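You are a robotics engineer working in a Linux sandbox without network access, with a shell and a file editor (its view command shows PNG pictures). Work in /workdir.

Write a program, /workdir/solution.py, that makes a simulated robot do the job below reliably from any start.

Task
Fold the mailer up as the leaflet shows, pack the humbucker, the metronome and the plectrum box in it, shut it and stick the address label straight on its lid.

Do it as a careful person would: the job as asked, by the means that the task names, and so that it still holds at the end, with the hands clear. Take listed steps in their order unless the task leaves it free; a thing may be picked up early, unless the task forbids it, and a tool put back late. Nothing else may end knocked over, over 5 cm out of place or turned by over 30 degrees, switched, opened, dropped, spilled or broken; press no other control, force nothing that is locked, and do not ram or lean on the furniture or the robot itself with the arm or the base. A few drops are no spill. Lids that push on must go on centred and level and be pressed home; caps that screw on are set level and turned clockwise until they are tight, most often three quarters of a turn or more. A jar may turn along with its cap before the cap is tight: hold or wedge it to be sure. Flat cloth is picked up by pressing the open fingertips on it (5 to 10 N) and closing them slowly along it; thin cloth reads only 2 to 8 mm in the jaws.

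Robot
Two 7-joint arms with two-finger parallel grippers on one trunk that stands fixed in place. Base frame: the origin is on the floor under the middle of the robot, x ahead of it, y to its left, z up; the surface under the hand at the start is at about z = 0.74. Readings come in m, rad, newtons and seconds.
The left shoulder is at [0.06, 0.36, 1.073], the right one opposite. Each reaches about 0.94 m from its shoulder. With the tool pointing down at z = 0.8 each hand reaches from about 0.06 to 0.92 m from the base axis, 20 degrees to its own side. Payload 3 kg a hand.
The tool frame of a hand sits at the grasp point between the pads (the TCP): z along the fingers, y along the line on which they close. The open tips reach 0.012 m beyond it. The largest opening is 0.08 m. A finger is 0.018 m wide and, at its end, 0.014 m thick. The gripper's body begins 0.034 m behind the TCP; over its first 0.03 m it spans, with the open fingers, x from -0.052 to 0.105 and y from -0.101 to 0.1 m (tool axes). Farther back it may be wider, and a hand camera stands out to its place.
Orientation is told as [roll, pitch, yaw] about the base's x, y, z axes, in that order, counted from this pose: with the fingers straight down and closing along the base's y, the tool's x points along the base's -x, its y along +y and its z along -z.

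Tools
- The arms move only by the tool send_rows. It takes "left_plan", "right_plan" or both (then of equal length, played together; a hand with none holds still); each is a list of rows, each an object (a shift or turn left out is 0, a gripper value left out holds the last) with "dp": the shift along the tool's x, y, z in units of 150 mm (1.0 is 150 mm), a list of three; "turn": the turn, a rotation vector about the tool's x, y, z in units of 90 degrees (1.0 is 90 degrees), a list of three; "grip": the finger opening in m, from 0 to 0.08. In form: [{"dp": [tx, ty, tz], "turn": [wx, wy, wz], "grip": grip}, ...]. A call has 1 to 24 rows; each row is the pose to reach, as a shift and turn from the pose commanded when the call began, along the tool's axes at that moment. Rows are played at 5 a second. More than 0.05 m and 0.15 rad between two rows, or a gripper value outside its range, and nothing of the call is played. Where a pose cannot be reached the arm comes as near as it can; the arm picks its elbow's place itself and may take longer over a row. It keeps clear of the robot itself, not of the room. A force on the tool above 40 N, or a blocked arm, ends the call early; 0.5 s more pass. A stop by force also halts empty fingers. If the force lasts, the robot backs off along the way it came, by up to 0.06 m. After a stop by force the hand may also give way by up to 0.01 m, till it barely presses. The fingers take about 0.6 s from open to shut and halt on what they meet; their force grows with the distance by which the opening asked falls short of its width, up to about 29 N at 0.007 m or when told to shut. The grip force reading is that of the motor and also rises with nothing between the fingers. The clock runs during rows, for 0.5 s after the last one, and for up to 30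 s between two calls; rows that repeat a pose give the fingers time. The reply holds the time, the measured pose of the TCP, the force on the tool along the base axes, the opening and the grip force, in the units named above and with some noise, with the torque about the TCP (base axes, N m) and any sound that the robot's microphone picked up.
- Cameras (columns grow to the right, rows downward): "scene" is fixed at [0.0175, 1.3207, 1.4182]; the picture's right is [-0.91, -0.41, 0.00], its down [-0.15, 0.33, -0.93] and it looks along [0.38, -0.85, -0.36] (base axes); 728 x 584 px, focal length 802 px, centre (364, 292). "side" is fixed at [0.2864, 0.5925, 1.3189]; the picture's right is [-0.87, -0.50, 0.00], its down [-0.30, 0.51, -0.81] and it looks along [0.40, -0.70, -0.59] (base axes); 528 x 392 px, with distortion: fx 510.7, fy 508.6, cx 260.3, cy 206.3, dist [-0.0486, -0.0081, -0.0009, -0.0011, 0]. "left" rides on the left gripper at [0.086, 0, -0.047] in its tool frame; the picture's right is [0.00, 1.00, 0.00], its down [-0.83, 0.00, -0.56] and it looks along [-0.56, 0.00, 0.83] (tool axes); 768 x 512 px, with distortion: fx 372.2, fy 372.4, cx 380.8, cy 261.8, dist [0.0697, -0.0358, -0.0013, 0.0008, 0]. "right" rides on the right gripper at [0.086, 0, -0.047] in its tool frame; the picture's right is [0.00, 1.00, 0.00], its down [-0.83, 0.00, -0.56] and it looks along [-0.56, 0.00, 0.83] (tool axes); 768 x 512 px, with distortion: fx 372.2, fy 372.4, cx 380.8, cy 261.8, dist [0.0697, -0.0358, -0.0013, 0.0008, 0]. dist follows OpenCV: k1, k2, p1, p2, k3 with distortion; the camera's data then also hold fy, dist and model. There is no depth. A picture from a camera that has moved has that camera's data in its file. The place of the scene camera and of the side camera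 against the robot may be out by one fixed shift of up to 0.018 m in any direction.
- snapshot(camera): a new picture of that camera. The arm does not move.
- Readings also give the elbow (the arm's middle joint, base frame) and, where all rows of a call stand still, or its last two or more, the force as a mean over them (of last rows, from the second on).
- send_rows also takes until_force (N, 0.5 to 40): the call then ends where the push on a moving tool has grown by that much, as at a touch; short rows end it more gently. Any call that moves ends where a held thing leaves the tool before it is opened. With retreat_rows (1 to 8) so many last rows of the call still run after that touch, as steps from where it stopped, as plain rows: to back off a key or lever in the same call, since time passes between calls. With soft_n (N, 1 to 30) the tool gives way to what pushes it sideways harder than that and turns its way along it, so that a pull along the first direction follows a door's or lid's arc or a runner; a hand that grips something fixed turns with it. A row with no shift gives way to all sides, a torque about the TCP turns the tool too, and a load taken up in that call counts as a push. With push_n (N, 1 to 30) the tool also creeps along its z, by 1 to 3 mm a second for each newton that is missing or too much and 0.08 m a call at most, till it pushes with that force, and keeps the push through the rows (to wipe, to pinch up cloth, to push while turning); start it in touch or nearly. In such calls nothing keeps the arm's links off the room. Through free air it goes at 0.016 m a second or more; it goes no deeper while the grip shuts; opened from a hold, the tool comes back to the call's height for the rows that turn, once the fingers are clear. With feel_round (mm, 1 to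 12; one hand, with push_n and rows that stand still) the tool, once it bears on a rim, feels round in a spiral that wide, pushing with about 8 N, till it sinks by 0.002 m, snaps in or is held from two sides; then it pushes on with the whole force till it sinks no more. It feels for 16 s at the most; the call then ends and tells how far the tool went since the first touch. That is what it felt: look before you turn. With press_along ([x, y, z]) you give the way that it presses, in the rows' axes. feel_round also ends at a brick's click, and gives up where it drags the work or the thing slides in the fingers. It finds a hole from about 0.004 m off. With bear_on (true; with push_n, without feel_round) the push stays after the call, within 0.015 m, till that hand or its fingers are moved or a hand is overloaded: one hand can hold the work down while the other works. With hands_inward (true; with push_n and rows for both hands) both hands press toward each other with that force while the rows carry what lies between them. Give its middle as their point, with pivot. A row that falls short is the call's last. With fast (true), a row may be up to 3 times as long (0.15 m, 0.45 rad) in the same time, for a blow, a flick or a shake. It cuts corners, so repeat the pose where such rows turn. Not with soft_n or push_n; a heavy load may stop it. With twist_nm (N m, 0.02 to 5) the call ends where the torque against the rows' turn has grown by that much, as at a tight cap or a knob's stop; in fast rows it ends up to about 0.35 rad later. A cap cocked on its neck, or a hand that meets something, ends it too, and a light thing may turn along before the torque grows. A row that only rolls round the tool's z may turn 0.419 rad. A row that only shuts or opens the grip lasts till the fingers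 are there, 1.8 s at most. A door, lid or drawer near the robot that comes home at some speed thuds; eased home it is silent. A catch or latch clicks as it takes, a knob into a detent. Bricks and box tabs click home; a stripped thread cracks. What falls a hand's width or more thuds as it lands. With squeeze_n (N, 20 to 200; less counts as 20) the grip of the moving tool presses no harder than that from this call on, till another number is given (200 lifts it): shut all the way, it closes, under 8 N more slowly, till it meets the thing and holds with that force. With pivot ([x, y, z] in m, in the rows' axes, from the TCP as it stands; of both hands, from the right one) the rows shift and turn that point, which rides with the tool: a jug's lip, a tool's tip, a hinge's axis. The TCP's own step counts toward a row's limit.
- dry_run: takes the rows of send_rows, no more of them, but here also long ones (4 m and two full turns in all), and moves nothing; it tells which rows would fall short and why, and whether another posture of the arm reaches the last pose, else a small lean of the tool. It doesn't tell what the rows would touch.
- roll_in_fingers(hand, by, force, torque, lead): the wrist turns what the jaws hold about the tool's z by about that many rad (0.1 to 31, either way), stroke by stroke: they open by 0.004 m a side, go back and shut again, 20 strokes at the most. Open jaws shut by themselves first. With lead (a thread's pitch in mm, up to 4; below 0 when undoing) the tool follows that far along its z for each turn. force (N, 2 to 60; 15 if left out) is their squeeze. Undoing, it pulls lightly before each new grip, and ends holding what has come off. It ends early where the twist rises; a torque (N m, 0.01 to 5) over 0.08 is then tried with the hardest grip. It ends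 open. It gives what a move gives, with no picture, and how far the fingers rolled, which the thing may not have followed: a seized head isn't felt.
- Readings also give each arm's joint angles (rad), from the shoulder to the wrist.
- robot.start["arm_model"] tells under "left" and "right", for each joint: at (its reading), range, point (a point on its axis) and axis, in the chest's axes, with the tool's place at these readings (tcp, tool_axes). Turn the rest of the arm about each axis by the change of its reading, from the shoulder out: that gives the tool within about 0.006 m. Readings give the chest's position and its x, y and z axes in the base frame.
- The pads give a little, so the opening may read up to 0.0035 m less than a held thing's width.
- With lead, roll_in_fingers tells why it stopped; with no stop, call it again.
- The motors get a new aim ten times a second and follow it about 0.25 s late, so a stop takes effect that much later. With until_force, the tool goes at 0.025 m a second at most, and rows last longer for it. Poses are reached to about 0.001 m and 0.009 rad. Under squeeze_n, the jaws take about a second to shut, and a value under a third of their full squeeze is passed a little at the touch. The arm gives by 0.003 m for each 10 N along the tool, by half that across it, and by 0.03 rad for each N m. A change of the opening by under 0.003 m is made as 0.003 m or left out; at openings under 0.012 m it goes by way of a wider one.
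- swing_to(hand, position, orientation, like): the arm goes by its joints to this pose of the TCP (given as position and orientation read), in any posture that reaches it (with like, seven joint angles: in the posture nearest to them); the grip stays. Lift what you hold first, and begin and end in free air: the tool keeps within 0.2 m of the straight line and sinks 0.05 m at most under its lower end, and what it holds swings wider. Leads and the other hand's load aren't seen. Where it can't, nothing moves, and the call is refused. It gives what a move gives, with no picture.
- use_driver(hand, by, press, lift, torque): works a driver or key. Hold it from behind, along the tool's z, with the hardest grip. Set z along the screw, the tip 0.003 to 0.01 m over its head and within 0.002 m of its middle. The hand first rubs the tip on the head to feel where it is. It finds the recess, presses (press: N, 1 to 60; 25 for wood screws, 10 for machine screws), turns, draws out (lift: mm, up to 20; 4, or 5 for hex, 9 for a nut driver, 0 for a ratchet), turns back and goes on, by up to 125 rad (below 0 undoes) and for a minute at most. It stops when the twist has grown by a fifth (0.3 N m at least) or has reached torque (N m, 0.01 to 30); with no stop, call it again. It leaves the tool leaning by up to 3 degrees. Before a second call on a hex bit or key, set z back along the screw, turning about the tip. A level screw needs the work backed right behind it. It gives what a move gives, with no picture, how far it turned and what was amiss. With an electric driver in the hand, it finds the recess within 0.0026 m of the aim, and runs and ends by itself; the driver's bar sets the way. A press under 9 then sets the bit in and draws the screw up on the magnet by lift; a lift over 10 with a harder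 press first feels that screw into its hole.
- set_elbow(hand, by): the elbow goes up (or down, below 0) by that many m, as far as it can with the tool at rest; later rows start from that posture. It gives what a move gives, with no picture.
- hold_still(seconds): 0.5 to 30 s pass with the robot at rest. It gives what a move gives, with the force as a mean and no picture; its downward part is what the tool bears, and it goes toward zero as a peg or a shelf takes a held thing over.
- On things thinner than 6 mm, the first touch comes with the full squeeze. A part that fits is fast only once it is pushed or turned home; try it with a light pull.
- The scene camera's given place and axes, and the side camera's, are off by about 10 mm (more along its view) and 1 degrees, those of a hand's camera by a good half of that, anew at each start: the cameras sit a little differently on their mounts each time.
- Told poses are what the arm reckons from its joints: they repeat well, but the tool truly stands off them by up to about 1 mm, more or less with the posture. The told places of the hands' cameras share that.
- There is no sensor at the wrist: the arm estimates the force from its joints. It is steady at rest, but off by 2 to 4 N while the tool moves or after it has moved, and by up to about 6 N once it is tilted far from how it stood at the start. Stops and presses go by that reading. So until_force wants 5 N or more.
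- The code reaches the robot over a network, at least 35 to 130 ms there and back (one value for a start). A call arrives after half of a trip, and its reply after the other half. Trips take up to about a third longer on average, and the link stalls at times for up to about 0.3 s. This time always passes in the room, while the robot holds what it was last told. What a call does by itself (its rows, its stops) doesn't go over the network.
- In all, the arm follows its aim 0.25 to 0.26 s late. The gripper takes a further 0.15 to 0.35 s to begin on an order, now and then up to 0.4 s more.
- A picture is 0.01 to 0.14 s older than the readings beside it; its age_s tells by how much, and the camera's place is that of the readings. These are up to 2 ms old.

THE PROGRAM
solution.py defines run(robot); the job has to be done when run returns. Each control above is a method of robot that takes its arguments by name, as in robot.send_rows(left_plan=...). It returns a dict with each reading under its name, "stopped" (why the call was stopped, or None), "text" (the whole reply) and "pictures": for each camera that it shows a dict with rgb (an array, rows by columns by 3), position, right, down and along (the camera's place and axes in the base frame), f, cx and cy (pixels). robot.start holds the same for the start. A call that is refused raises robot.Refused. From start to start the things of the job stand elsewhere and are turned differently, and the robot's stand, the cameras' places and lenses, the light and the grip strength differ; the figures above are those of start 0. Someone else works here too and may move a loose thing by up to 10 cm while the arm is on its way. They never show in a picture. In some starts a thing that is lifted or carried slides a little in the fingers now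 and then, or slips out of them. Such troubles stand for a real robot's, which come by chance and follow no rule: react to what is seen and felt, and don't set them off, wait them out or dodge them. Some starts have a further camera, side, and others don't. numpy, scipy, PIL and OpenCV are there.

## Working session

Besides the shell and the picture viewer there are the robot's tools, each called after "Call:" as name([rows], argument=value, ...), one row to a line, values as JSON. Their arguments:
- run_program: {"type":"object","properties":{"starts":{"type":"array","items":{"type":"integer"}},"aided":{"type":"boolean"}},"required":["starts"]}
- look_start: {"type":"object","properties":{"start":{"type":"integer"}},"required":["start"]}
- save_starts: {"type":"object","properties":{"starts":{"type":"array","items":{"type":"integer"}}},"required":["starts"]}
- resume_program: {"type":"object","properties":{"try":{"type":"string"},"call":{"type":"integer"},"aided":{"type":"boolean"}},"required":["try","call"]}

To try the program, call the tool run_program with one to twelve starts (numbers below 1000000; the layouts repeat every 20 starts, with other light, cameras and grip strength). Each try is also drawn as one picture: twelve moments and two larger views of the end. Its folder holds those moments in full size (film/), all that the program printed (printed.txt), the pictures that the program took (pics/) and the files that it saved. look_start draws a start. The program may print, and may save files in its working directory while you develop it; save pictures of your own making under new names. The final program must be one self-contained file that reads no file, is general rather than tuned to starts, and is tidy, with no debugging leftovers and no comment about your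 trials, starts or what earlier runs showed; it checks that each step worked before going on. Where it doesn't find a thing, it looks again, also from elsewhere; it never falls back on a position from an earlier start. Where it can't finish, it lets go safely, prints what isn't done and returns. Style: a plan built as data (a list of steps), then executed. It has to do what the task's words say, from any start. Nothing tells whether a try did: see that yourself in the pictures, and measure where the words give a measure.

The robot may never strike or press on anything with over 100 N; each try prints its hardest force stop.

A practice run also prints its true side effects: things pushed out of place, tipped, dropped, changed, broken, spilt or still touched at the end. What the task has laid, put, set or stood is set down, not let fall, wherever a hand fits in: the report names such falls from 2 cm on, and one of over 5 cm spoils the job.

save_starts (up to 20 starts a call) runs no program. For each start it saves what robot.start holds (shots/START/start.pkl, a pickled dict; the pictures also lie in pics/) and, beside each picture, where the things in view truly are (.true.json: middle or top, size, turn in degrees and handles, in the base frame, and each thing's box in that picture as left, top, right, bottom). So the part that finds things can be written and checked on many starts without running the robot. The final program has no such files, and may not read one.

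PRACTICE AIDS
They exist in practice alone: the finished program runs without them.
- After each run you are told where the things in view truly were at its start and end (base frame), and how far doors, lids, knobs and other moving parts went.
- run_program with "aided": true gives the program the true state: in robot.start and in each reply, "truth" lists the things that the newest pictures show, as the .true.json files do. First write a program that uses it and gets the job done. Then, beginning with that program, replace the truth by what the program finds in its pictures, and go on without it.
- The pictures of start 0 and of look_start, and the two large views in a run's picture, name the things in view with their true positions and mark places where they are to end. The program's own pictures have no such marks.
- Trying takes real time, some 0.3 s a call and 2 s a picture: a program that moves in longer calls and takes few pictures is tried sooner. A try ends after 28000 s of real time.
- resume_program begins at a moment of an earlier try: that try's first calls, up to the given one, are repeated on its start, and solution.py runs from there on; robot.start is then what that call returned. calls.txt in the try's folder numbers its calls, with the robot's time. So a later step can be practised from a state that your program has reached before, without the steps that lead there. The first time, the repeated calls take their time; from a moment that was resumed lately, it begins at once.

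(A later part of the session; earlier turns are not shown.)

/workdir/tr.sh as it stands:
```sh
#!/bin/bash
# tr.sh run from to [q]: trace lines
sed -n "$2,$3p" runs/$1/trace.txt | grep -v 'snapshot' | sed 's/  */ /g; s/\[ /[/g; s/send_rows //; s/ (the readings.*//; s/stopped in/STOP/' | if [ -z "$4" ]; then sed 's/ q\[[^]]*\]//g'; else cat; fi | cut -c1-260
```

```bash
cd /workdir; ./tr.sh 075_start107 244 258 | cut -c1-220; echo; ./tr.sh 075_start107 705 716 q | sed 's/L p.* R p/R p/' | cut -c1-250; grep "peel_label t" runs/075_start107/trace.txt | tail -6 | sed 's/  */ /g; s/L p.* R p/R p/' | cut -c1-200
```

```text
244 fold_end/lock_end/roll_side_wall t=433.5 L p[437.4 94.1 794.2] F[-0.6 0.7 3. ] w37.8 R p[409. -57.6 782.5] F[-2.4 -2.7 13.7] w2.8 
245 fold_end/lock_end/roll_side_wall t=434.6 L p[440.1 95.5 782.7] F[0.1 -0.9 2.6] w30.1 R p[409. -57.5 782.5] F[-1.4 -2.1 12.5] w2.8 
246 fold_end/lock_end/roll_side_wall t=435.9 L p[439.1 100.3 774.7] F[0.1 -2.7 2.8] w20.3 R p[408.7 -57.4 782.7] F[-0.1 0.5 8.2] w2.8 
247 fold_end/lock_end/square_up t=437.5 L p[439.3 102.1 764.4] F[-1.3 -0.8 8.3] w16.8 R p[408.6 -57.1 782.7] F[1.4 1.1 6.4] w2.8 
248 fold_end/lock_end/square_up/leave_front_wall t=438.4 L p[439.4 102.1 764.4] F[-1.3 -0.3 7.7] w16.4 R p[408.1 -57. 782.7] F[1.2 0.7 -0.6] w2.8 
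249 fold_end/lock_end/square_up/leave_front_wall/grip t=439.6 L p[439.4 102.1 764.3] F[-1.9 0. 8.7] w16.4 R p[408. -57.7 783.4] F[0.4 0. 0.1] w31.8 
250 fold_end/lock_end/square_up/leave_front_wall t=442.2 L p[439.5 102. 764.1] F[-2. -0.4 8.5] w16.4 R p[377.1 -91.6 926.8] F[-0.6 -1.5 0.2] w31.8 
251 swing_to fold_end/lock_end/square_up/leave_front_wall/swing t=444.4 L p[439.6 102. 763.9] F[-1. -0.4 7.4] w16.4 R p[460. -189.5 982. ] F[-0.3 -0.1 -0.9] w31.8 
252 hold_still fold_end/lock_end/square_up/leave_front_wall/swing/wait t=445.6 L p[439.6 102. 763.9] F[-1.5 -0.2 7.9] w16.4 R p[460.1 -189.5 981.9] F[0. -0.2 -0.8] w31.8 
253 fold_end/lock_end/square_up/leave_front_wall/swing t=447.1 L p[439.5 101.8 763.8] F[-1.6 -0.4 7.7] w16.4 R p[460.8 -190.4 982.2] F[-1.6 -1.1 -0.4] w79.8 
254 fold_end/lock_end/square_up t=452.5 L p[439.5 101.8 763.8] F[-1.4 -0.7 7.6] w16.4 R p[562.7 -16.6 942.8] F[0.6 0. 1.8] w79.8 
255 fold_end/lock_end/square_up t=454.8 L p[439.5 101.7 763.8] F[-1. -1. 7.4] w16.4 R p[492.8 -17. 951.3] F[-0.4 -2.9 -0.8] w79.8 
256 fold_end/lock_end/square_up t=456.0 L p[439.1 104.9 764. ] F[-0.9 1.8 4.5] w9.1 R p[492.9 -17. 950.9] F[-0.4 -2.7 0.4] w79.8 STOP row 3 (left hand): the force on the tool passed its limit at 40 N
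257 back_off t=457.4 L p[439.4 105. 767.3] F[0.4 -0.1 0.9] w54.6 R p[492.8 -16.9 951.1] F[-0.6 -2.2 0.2] w79.8 
258 back_off t=461.5 L p[439.7 105.5 1000.1] F[-0.1 0.6 0.2] w54.2 R p[492.9 -16.9 951. ] F[-0.6 -2.4 0.7] w79.8 

705 swing_to stick_label/peel_label/sight_label/swing t=1203.4 R p[601.8 -279.5 929.4] F[-1.5 -0.1 -0.8] w80.1 q[0.09, 0.19, 0.16, 2.26, -0.85, 0.75, -1.17] 
706 hold_still stick_label/peel_label/sight_label/swing/wait t=1204.5 R p[601.7 -279.4 929.6] F[-1.5 -0.1 -0.9] w80.1 q[0.09, 0.19, 0.16, 2.26, -0.85, 0.75, -1.17] 
707 stick_label/peel_label/sight_label/swing t=1205.3 R p[601.7 -279.1 930.3] F[-0.5 -0.1 -0.4] w80.1 q[0.09, 0.19, 0.16, 2.26, -0.85, 0.75, -1.17] 
708 stick_label/peel_label/sight_label t=1206.2 R p[601.7 -279.1 930.2] F[-0.6 -0.1 -0.5] w80.1 q[0.09, 0.19, 0.16, 2.26, -0.85, 0.75, -1.17] 
709 hold_still stick_label/peel_label/sight_label/wait t=1207.3 R p[601.7 -279.1 930.3] F[-0.5 -0.1 -0.4] w80.1 q[0.09, 0.19, 0.16, 2.26, -0.85, 0.75, -1.17] 
711 stick_label/peel_label t=1209.7 R p[570.8 -356.2 821.5] F[-1.2 0.9 0.2] w80.1 q[0.02, 0.35, -0.05, 2.36, -1.86, 0.3, -0.21] 
712 stick_label/peel_label t=1212.6 R p[586.1 -347.3 846.7] F[-0.5 0.6 -1.8] w80.1 q[0.04, 0.31, -0.05, 2.35, -1.7, 0.3, -0.38] 
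713 stick_label/peel_label t=1216.0 R p[564. -359.8 837.9] F[-1.2 1.4 4.9] w8.0 q[0.03, 0.29, -0.02, 2.41, -1.31, 0.42, -0.82] STOP row 15 (right hand): the force on 
714 back_off t=1216.9 R p[563.2 -360.2 838.2] F[-1.8 0.2 2.5] w7.7 q[0.03, 0.29, -0.02, 2.41, -1.33, 0.41, -0.79] 
715 back_off t=1218.7 R p[563.1 -360.2 838.2] F[-1.8 0.3 2.8] w7.7 q[0.03, 0.29, -0.02, 2.41, -1.34, 0.41, -0.79] 
716 back_off t=1220.3 R p[563.4 -360.3 839.8] F[-0.7 0.9 -1. ] w52.2 q[0.03, 0.28, -0.02, 2.42, -1.32, 0.42, -0.81] 
736 send_rows stick_label/peel_label t=1249.8 R p[ 570. -357.6 821.4] F[-1.1 1.9 -1.1] w80.1 q[0.02, 0.35, -0.05, 2.36, -1.86, 0.31, -0.21] 
737 send_rows stick_label/peel_label t=1252.6 R p[ 585.9 -348.7 847.2] F[-1.8 0.4 -0.2] w80.1 q[0.03, 0.3, -0.04, 2.35, -1.69, 0.31, -0.38] 
738 send_rows stick_label/peel_label t=1256.7 R p[ 557.6 -364.3 836. ] F[-3.1 1.1 1.4] w0.3 q[0.02, 0.29, 0.01, 2.41, -1.2, 0.5, -0.94] 
739 send_rows stick_label/peel_label t=1260.1 R p[ 561.8 -370.7 849.1] F[-1.9 0.1 -0.6] w0.3 q[-0.25, 0.26, 0.22, 2.42, -0.52, 0.43, -1.64] 
740 send_rows stick_label/peel_label t=1262.8 R p[ 579.9 -351.8 885.8] F[-1.4 0.2 0.2] w0.3 q[-0.03, 0.2, 0.11, 2.38, -1.03, 0.59, -1.11] 
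741 send_rows stick_label/peel_label t=1264.0 R p[ 566.4 -298.6 930.2] F[0.1 0.1 0. ] w0.3 q[0.03, 0.09, 0.18, 2.39, -0.87, 0.71, -1.16] 
```

```bash
cd /workdir && wc -l src/*.py && cat src/a_geometry.py src/b_arms.py
```

```text
  109 src/a_geometry.py
  181 src/b_arms.py
   97 src/c_model.py
  272 src/d_eyes.py
  102 src/e_job.py
  363 src/f_bench.py
  315 src/g_fold.py
  157 src/h_pack.py
  114 src/i_label.py
   55 src/j_plan.py
   16 src/x_click.py
   78 src/x_dev.py
   10 src/x_survey.py
 1869 total
"""Fold a roll-end mailer, pack three things in it, shut it and label it.

Lengths are in mm and angles in degrees, except where they go to or come from the robot.
The mailer's frame has its origin under the middle of its floor: u runs along the front wall
(to the right, seen from the front), v towards the lid and z up.
"""
import itertools
import math
import re
from collections import namedtuple
from contextlib import contextmanager, suppress
from functools import partial

import cv2
import numpy as np
from scipy.optimize import least_squares
from scipy.spatial.transform import Rotation

HANDS = ("left", "right")
TABLE_Z = 740.0
TIP = 12.0                      # how far the fingertips reach beyond the TCP
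DOWN = np.diag([-1.0, 1.0, -1.0])

Pose = namedtuple("Pose", "p R grip", defaults=(None,))


class Trouble(Exception):
    """A step did not go as it should."""


# ---------------------------------------------------------------- geometry

def vec(*values):
    return np.array(values, float)


def unit(angle):
    return vec(math.cos(math.radians(angle)), math.sin(math.radians(angle)))


def bearing(d):
    return math.degrees(math.atan2(d[1], d[0]))


def wrap(angle, period=360):
    return (angle + period / 2) % period - period / 2


def turn(axis, angle=1.0):
    """Rotation by angle about axis, whose length scales the angle."""
    return cv2.Rodrigues(np.asarray(axis, float) * math.radians(angle))[0]


def spin(angle):
    return turn((0, 0, 1), angle)


def rotvec(R):
    return Rotation.from_matrix(R).as_rotvec()


def blend(table, x):
    """Interpolate the columns of a table at the value x of its first one."""
    table = np.array(table, float)
    return [np.interp(x, table[:, 0], column) for column in table[:, 1:].T]


def swivel(pose, centre, axis, angle):
    Q = turn(axis, angle)
    return Pose(centre + Q @ (pose.p - centre), Q @ pose.R, pose.grip)


def raised(pose, height):
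    return pose._replace(p=pose.p + vec(0, 0, height))


class Frame:
    """A place on the table. With side -1 it is mirrored: u then counts to the left."""

    def __init__(self, x, y, yaw, side=1):
        self.x, self.y, self.yaw, self.side = x, y, yaw, side
        self.origin, self.axes = vec(x, y, TABLE_Z), spin(yaw)
        self.hand, self.other = HANDS[::-side]

    def seen_from(self, side):
        return Frame(self.x, self.y, self.yaw, side)

    def point(self, u, v, z):
        return self.origin + self.axes @ vec(self.side * u, v, z)

    def local(self, p):
        return (np.asarray(p) - self.origin) @ self.axes * (self.side, 1, 1)

    def at(self, point, camera, lean=0, to=0, x=0, y=0, back=0, grip=None):
        """The pose that puts a point of the fingertips' plane (x, y in the tool) on point.

        The camera's side of the hand faces the bearing camera, the hand leans by lean towards
        the bearing to, and it is drawn back along its fingers by back.
        """
        if self.side < 0:
            camera, to = 180 - camera, 180 - to
        R = self.axes @ turn((*unit(to + 90), 0), lean) @ spin(camera + 180) @ DOWN
        return Pose(self.point(*point) - R @ vec(x, self.side * y, TIP + back), R, grip)


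def robot_frame(side):
    """The robot's own place, as a frame: u counts out to that side and v ahead."""
    return Frame(0, 0, -90, side)


# ---------------------------------------------------------------- arms

# Arm postures: joint angles of an arm that points straight ahead with its hand unturned.
POSTURES = {
    "upright": (0.3, 0.4, -0.3, 2.3, 0.0, 0.8, 0.0),
    "lean back": (-0.6, 0.4, 0.6, 2.6, -1.9, 0.55, 1.9),
    "lean in": (0.0, 0.4, 0.0, 2.5, -1.6, 0.6, 1.6),
    "lean out": (0.9, 0.5, -0.7, 2.4, 1.7, 0.4, -1.7),
}
SHOULDER = vec(60, -360, 1073)


def split(R, hand):
    """An orientation as a lean vector and a heading within the wrist's range, in rad."""
    up = -R[:, 2]
    axis = vec(-up[1], up[0], 0)
    size = np.linalg.norm(axis)
    lean = axis * math.atan2(size, up[2]) / max(size, 1e-9)
    level = cv2.Rodrigues(-lean)[0] @ R @ DOWN
    side = 1 if hand == "right" else -1
    heading = (side * math.atan2(level[1, 0], level[0, 0]) + 2.2) % (2 * math.pi) - 2.2
    return np.append(lean, side * heading)


def join(parts):
    return cv2.Rodrigues(parts[:3])[0] @ spin(math.degrees(parts[3])) @ DOWN


def skeleton(model, angles):
    """The tool's pose and the places of the joints, in the chest's frame (m), at these joint angles."""
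    R, shift, joints = np.eye(3), np.zeros(3), []
    for at, point, axis, angle in zip(model["at"], model["point"], model["axis"], angles):
        joints.append(R @ point + shift)
        Q = turn(R @ axis, math.degrees(angle - at))
        R, shift = Q @ R, Q @ (shift - joints[-1]) + joints[-1]
    return Pose(R @ model["tcp"] + shift, R @ np.transpose(model["tool_axes"])), np.array(joints)


class Arms:
    """Moves the hands through poses given in the base frame."""

    def __init__(self, robot):
        self.robot, self.reading, self.clicks = robot, robot.start, 0
        self.aim = {hand: self.pose(hand) for hand in HANDS}

    def call(self, control, **arguments):
        try:
            reply = getattr(self.robot, control)(**arguments)
        except self.robot.Refused as refusal:
            raise Trouble(f"{control} was refused: {refusal}") from None
        if "left_position" in reply:
            self.reading = reply
        self.clicks += "click" in reply["text"]
        return reply

    def pose(self, hand):
        R = Rotation.from_euler("xyz", self.reading[hand + "_orientation"]).as_matrix()
        return Pose(vec(*self.reading[hand + "_position"]) * 1000, R @ DOWN)

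    def force(self, hand):
        return vec(*self.reading[hand + "_ft_force"])

    def opening(self, hand):
        return self.reading[hand + "_gripper_width"] * 1000

    def sync(self, *hands):
        self.aim.update({hand: self.pose(hand) for hand in hands})

    def wait(self, seconds):
        self.call("hold_still", seconds=seconds)

    def rows(self, paths, step):
        """Cut the paths into rows of equal number that the arms can play."""
        rows = {hand: [] for hand in paths}
        last = {hand: self.aim[hand] for hand in paths}
        for i in range(max(map(len, paths.values()))):
            goal = {hand: path[min(i, len(path) - 1)] for hand, path in paths.items()}
            start = {hand: split(last[hand].R, hand) for hand in paths}
            change = {hand: split(goal[hand].R, hand) - start[hand] for hand in paths}
            count = math.ceil(max(
                max(np.linalg.norm(goal[hand].p - last[hand].p) / step,
                    np.linalg.norm(change[hand]) / 0.12,
                    np.linalg.norm(rotvec(last[hand].R.T @ goal[hand].R)) / 0.12)
                for hand in paths) - 1e-6)
            for t in np.linspace(0, 1, max(count, 1) + 1)[1:]:
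                for hand in paths:
                    p = last[hand].p + (goal[hand].p - last[hand].p) * t
                    rows[hand].append(Pose(p, join(start[hand] + change[hand] * t), goal[hand].grip))
            last = goal
        return rows

    def plan(self, hand, poses):
        p, R, _ = self.aim[hand]
        plan = []
        for pose in poses:
            row = {"dp": (R.T @ (pose.p - p) / 150).tolist(),
                   "turn": (rotvec(R.T @ pose.R) / (math.pi / 2)).tolist()}
            if pose.grip is not None:
                row["grip"] = float(np.clip(pose.grip, 0, 80)) / 1000
            plan.append(row)
        return plan

    def both(self, paths, step=30, **options):
        """Play a path for each hand named. Tells whether a touch that was asked for ended it."""
        rows = self.rows(paths, step)
        while any(rows.values()):
            plans = {hand + "_plan": self.plan(hand, poses[:24]) for hand, poses in rows.items()}
            reply = self.call("send_rows", **plans, **options)
            stopped = reply["stopped"] or ""
            if "left the tool" in stopped:
                done = int(re.search(r"row (\d+)", reply["text"]).group(1)) - 1
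                count = len(next(iter(rows.values())))
                rows = {hand: rows.get(hand, [self.aim[hand]] * count)[done:] for hand in HANDS}
                self.sync(*HANDS)
                rows = self.rows(rows, step)
                continue
            for hand, poses in rows.items():
                self.aim[hand] = poses[:24][-1]._replace(grip=None)
                del poses[:24]
            if stopped or "out of reach" in reply["text"]:
                self.sync(*paths)
                if "as much as was asked" in stopped:
                    return True
                raise Trouble(stopped or "a pose is out of reach")
        return False

    def go(self, hand, *poses, **options):
        return self.both({hand: poses}, **options)

    def grip(self, hand, opening):
        self.go(hand, self.aim[hand]._replace(grip=opening))

    def pinch(self, hand, card):
        self.grip(hand, 0)
        if not 1.2 < self.opening(hand) < 5:
            raise Trouble(card + " is not in the fingers")

    def joints_for(self, hand, pose, posture):
        """Joint angles like the posture's that reach the pose, off their limits and with the elbow kept in."""
        model, side = self.robot.start["arm_model"][hand], 1 if hand == "right" else -1
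        low, high = np.transpose(model["range"])
        azimuth = math.radians(bearing(pose.p[:2] * (1, side) - SHOULDER[:2]))
        like = POSTURES[posture] + vec(azimuth, 0, 0, 0, 0, 0, azimuth - side * split(pose.R, hand)[3])

        def misfit(angles):
            tool, joints = skeleton(model, angles)
            return np.hstack([300 * (tool.p - (pose.p - (0, 0, SHOULDER[2])) / 1000), 100 * rotvec(tool.R @ pose.R.T),
                              2 * np.maximum(0.35 - np.minimum(angles - low, high - angles), 0),
                              30 * np.maximum(-0.39 - side * joints[2:4, 1], 0), 0.3 * (angles - like)])

        return least_squares(misfit, np.clip(like, low + 0.1, high - 0.1), bounds=(low, high), max_nfev=40).x

    def swing(self, hand, pose, posture="upright"):
        """Go to a pose in free air by the joints, to end in the posture named."""
        like = self.joints_for(hand, pose, posture)
        other = HANDS[hand == "left"]
        for _ in range(3):
            stopped = self.call("swing_to", hand=hand, position=(pose.p / 1000).tolist(), like=like.tolist(),
                                orientation=Rotation.from_matrix(pose.R @ DOWN).as_euler("xyz").tolist())["stopped"]
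            if not stopped:
                break
            aim = self.aim[other]
            self.sync(*HANDS)
            if "left the tool" not in stopped:
                raise Trouble(stopped)
            self.go(other, aim)
        self.wait(0.5)
        self.sync(hand)
        self.go(hand, pose)

    def travel(self, hand, pose):
        """Go to a pose high over the bench. Rows let the elbow wander, so wide turns are swung."""
        if np.linalg.norm(rotvec(self.aim[hand].R.T @ pose.R)) < 0.5:
            self.go(hand, pose, step=45)
            off = self.reading[hand + "_joint angles"] - self.joints_for(hand, pose, "upright")
            if self.reading[hand + "_elbow"][1] > -0.4 and np.abs(off).max() < 0.8:
                return
        self.swing(hand, pose)
```

```bash
cd /workdir && cat src/h_pack.py
```

```text
# ---------------------------------------------------------------- packing

def spread(arms, box):
    """Push the items on both sides outward, to make room for the fingers between them."""
    arms.go("left", in_box(box, 0, -30, 130, 0), in_box(box, 0, -30, 90), in_box(box, 0, -3, 40), in_box(box, 0, -3, 13))
    arms.go("left", *[in_box(box, 0, -3, 13, grip) for grip in (12, 22, 30, 35, 39, 39, 33)])
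    arms.go("left", in_box(box, 0, -3, 40), in_box(box, 0, -30, 90))


def pack(job, name, u):
    """Carry an item low to the mailer, lift it over the side wall and set it down at u."""
    keep_in_place(job)
    arms, box = job.arms, job.box()
    arms.travel("left", in_box(box, -200, -30, 200))
    if not u:
        spread(arms, box)
    arms.go("left", in_box(box, -260, -30, 200), step=45)
    pick(job, name, 8.5)
    way = low_way(job, job.items[name], vec(*box.point(-240, -21.5, 0)[:2], box.yaw + 90), 8.5)
    way += [in_box(box, -170, -30, 36), in_box(box, -150, -30, 79), in_box(box, u, -30, 79), in_box(box, u, -5, 72)]
    carry(job, name, way[1:])
    arms.go("left", in_box(box, u, -5, 12.2), step=5, until_force=8)
    if box.local(arms.aim["left"].p)[2] > TIP + 22:
        arms.go("left", *way[::-1])
        put_down(job, name, way[0])
        raise Trouble(f"the {name} does not go in")
    arms.grip("left", arms.opening("left") + 6)
    arms.go("left", in_box(box, u, -5, 32), in_box(box, u, -30, 79), in_box(box, 0, -50, 170, 80))


def is_packed(job, name, u):
    box = job.box()
    place = vec(*box.point(u, 3.5, 0)[:2], box.yaw + 90)
    if lies_at(job.views_from({"left": in_box(box, 0, -50, 170, 80)}), name, place):
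        job.items[name] = place
    return job.items[name] is place


# ---------------------------------------------------------------- wings, tuck flap and lid

# The way of the front finger's pad round a wing's crease: u, its distance ahead of the lid, its height, the opening.
WING_WAY = [(150, -34, 105, 24), (118, -30, 100, 24), (118, -14, 100, 24), (117, -2, 100, 28), (113, 9, 100, 36),
            (106, 18, 100, 46), (98, 24, 102, 52), (89, 28, 104, 52), (80, 30, 106, 46), (72, 29, 108, 36),
            (65, 26, 110, 29), (60, 21, 110, 23), (57, 16, 110, 17.5), (56, 12.5, 110, 14)]


def fold_wing(job, side):
    """One hand holds the box by its front wall; the other leads the wing round and squeezes it against the lid."""
    arms, end = job.arms, job.box(side)
    hold = Frame(*end.point(60, 0, 0)[:2], end.yaw, side)
    way = [end.at((u, 51.5 - ahead, z), 180, 74, y=-grip / 2, grip=grip) for u, ahead, z, grip in WING_WAY]
    outside = end.at((200, 30, 190), 180, 74, grip=24)
    arms.go(end.hand, station(end), step=45)
    take_front_wall(arms, hold)
    arms.go(end.other, on_front_wall(hold, down=5))
    arms.swing(end.hand, outside, "lean out")
    arms.go(end.hand, *way[:2])
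    arms.go(end.hand, *way[2:], step=5)
    arms.wait(6)
    arms.go(end.hand, *way[:5:-1], step=5)
    arms.go(end.hand, end.at((150, 27, 110), 180, 74, y=-26), outside)
    arms.swing(end.hand, station(end))
    leave_front_wall(arms, hold)
    job.angles.update({end.hand + " lid wing": 94, "lid": 2})


def on_lid(lid, length, out=0):
    """The point (v, z) that far along the lid and off its middle plane, the lid shut by that angle."""
    return (51.5, TOP - 1.3) + length * unit(90 + lid) + out * unit(lid)


def on_tuck(lid, tuck, length, out=0):
    return on_lid(lid, 99.7) + length * unit(90 + lid + tuck) + out * unit(lid + tuck)


def fork(box, point, lean, grip, finger=0, u=0):
    """Closing across the lid. Finger 1 aims the pad of the rear finger, -1 that of the front one."""
    return box.at((u, *point), 0, lean, -90, y=-finger * grip / 2, grip=grip)


def ridge(box, lid, tuck, on_flap, on_top, gap):
    """One fingertip on the tuck flap and the other on the lid."""
    front, rear = on_tuck(lid, tuck, on_flap, HINGE), on_lid(lid, on_top, HINGE + gap)
    return fork(box, front, bearing(rear - front), np.linalg.norm(rear - front), -1)


@contextmanager
def held_down(job):
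    """Meanwhile the left hand presses the box down by its left wall."""
    arms, box = job.arms, job.box()

    def on_wall(z):
        return box.at((-95.5 - 0.7 * max(z - 4, 0), 0, TOP + z), 0, 76, 180, x=-9, grip=68)

    arms.go("left", box.at((-260, 0, 230), 0), step=45)
    arms.swing("left", box.at((-230, 0, 200), 0, 76, 180, grip=68), "lean out")
    bear(arms, "left", on_wall, 22, 50)
    yield arms, box
    unbear(arms, "left", on_wall, 60)
    arms.go("left", box.at((-230, 0, 200), 0, 76, 180))
    arms.swing("left", station(job.box(-1)))


def crease_tuck_flap(job):
    """Pinch the flap and turn it forward, as far as the hand can lean."""
    def pinching(lid, tuck, down):
        return fork(box, on_tuck(lid, tuck, 2) - (0, down), lid + tuck, 0)

    lid, tuck = job.angles["lid"], job.angles.get("tuck flap", 0)
    with held_down(job) as (arms, box):
        arms.go("right", fork(box, (0, 260), 0, 50, u=190),
                *[fork(box, on_tuck(lid, tuck, up), lid + tuck, 50) for up in (86, 4)], step=45)
        arms.pinch("right", "the tuck flap")
        arms.go("right", *[pinching(min(a / 2, 9), a, 2.5) for a in np.linspace(tuck, 51, 8)])
        arms.wait(2)
        arms.go("right", pinching(6, 38, 1), pinching(2.5, 26, 1))
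        arms.go("right", *[fork(box, on_tuck(2, 28, 4), 30, 30)] * 3, fork(box, on_tuck(2, 28, 62), 30, 30),
                fork(box, (0, 250), 0, 30))
    job.angles.update({"lid": 3, "tuck flap": 26})


def fold_tuck_flap(job):
    """Press the creased flap's edge down with the shut fingertips."""
    def on_edge(lid, tuck, up):
        return fork(box, on_tuck(lid, tuck, 46) + (0, HINGE + up + 14 * max(0, math.tan(math.radians(tuck - 90)))), 0, 0)

    lid, tuck = job.angles["lid"], job.angles["tuck flap"]
    with held_down(job) as (arms, box):
        arms.go("right", fork(box, (0, 250), 0, 0, u=190), on_edge(lid, tuck, 45), on_edge(lid, tuck, 10))
        arms.go("right", on_edge(lid, tuck, -4), step=4)
        arms.go("right", *[on_edge(*angles, -4) for angles in np.linspace((lid, tuck), (1, 50), 7)[1:]])
        arms.go("right", *[on_edge(1, a, np.interp(a, (50, 90), (-4, -1))) for a in np.linspace(50, 100, 7)[1:]])
        arms.go("right", on_edge(1, 80, 0), on_edge(1, 60, 0), on_edge(1, 50, 10), fork(box, (20, 240), 0, 0))
    job.angles.update({"lid": 2, "tuck flap": 50})


# Tucking in: the angles of lid and flap, the fingertips' places on flap and lid, and the rear one's gap.
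TUCKING = [(52, 56, 29, 86, 0), (52, 80, 29, 76, 3), (53, 100, 29, 68, 4), (55, 118, 29, 64, 4),
           (60, 118, 29, 64, 4), (66, 117, 29, 64, 4), (70, 115, 28, 66, 3), (73, 110, 25, 68, 0),
           (77, 100, 20, 70, 0), (80, 85, 15, 72, 0)]


def shut_lid(job):
    """Push the lid half shut, squeeze the flap under it, lead that in behind the front wall and press the lid home."""
    with held_down(job) as (arms, box):
        arms.go("right", fork(box, (66, 230), 0, 80, 1, u=150), fork(box, (66, 220), 0, 80, 1), fork(box, (66, 146), 0, 80, 1))
        if arms.go("right", *[fork(box, on_lid(a, 88, HINGE), -a / 2, 80, 1) for a in np.linspace(0, 52, 7)], until_force=11):
            raise Trouble("a wing of the lid is caught on the side wall")
        arms.go("right", *[fork(box, on_lid(52, 88, HINGE), -26, 42, 1)] * 3)
        for row in TUCKING:
            arms.go("right", ridge(box, *row), step=6)
        for lid, length, lean in ((82, 73, 6), (88, 76, 0), (91, 80, 0)):
            arms.go("right", fork(box, on_lid(lid, length, HINGE), lean, 60, 1), step=5)
        arms.wait(5)
        arms.go("right", fork(box, (-28, 70), 0, 60, 1), fork(box, (-28, 130), 0, 60, 1), fork(box, (0, 210), 0, 60), step=10)
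    job.angles.update({"back wall": 90, "lid": 90, "tuck flap": 90, "left lid wing": 90, "right lid wing": 90})
```

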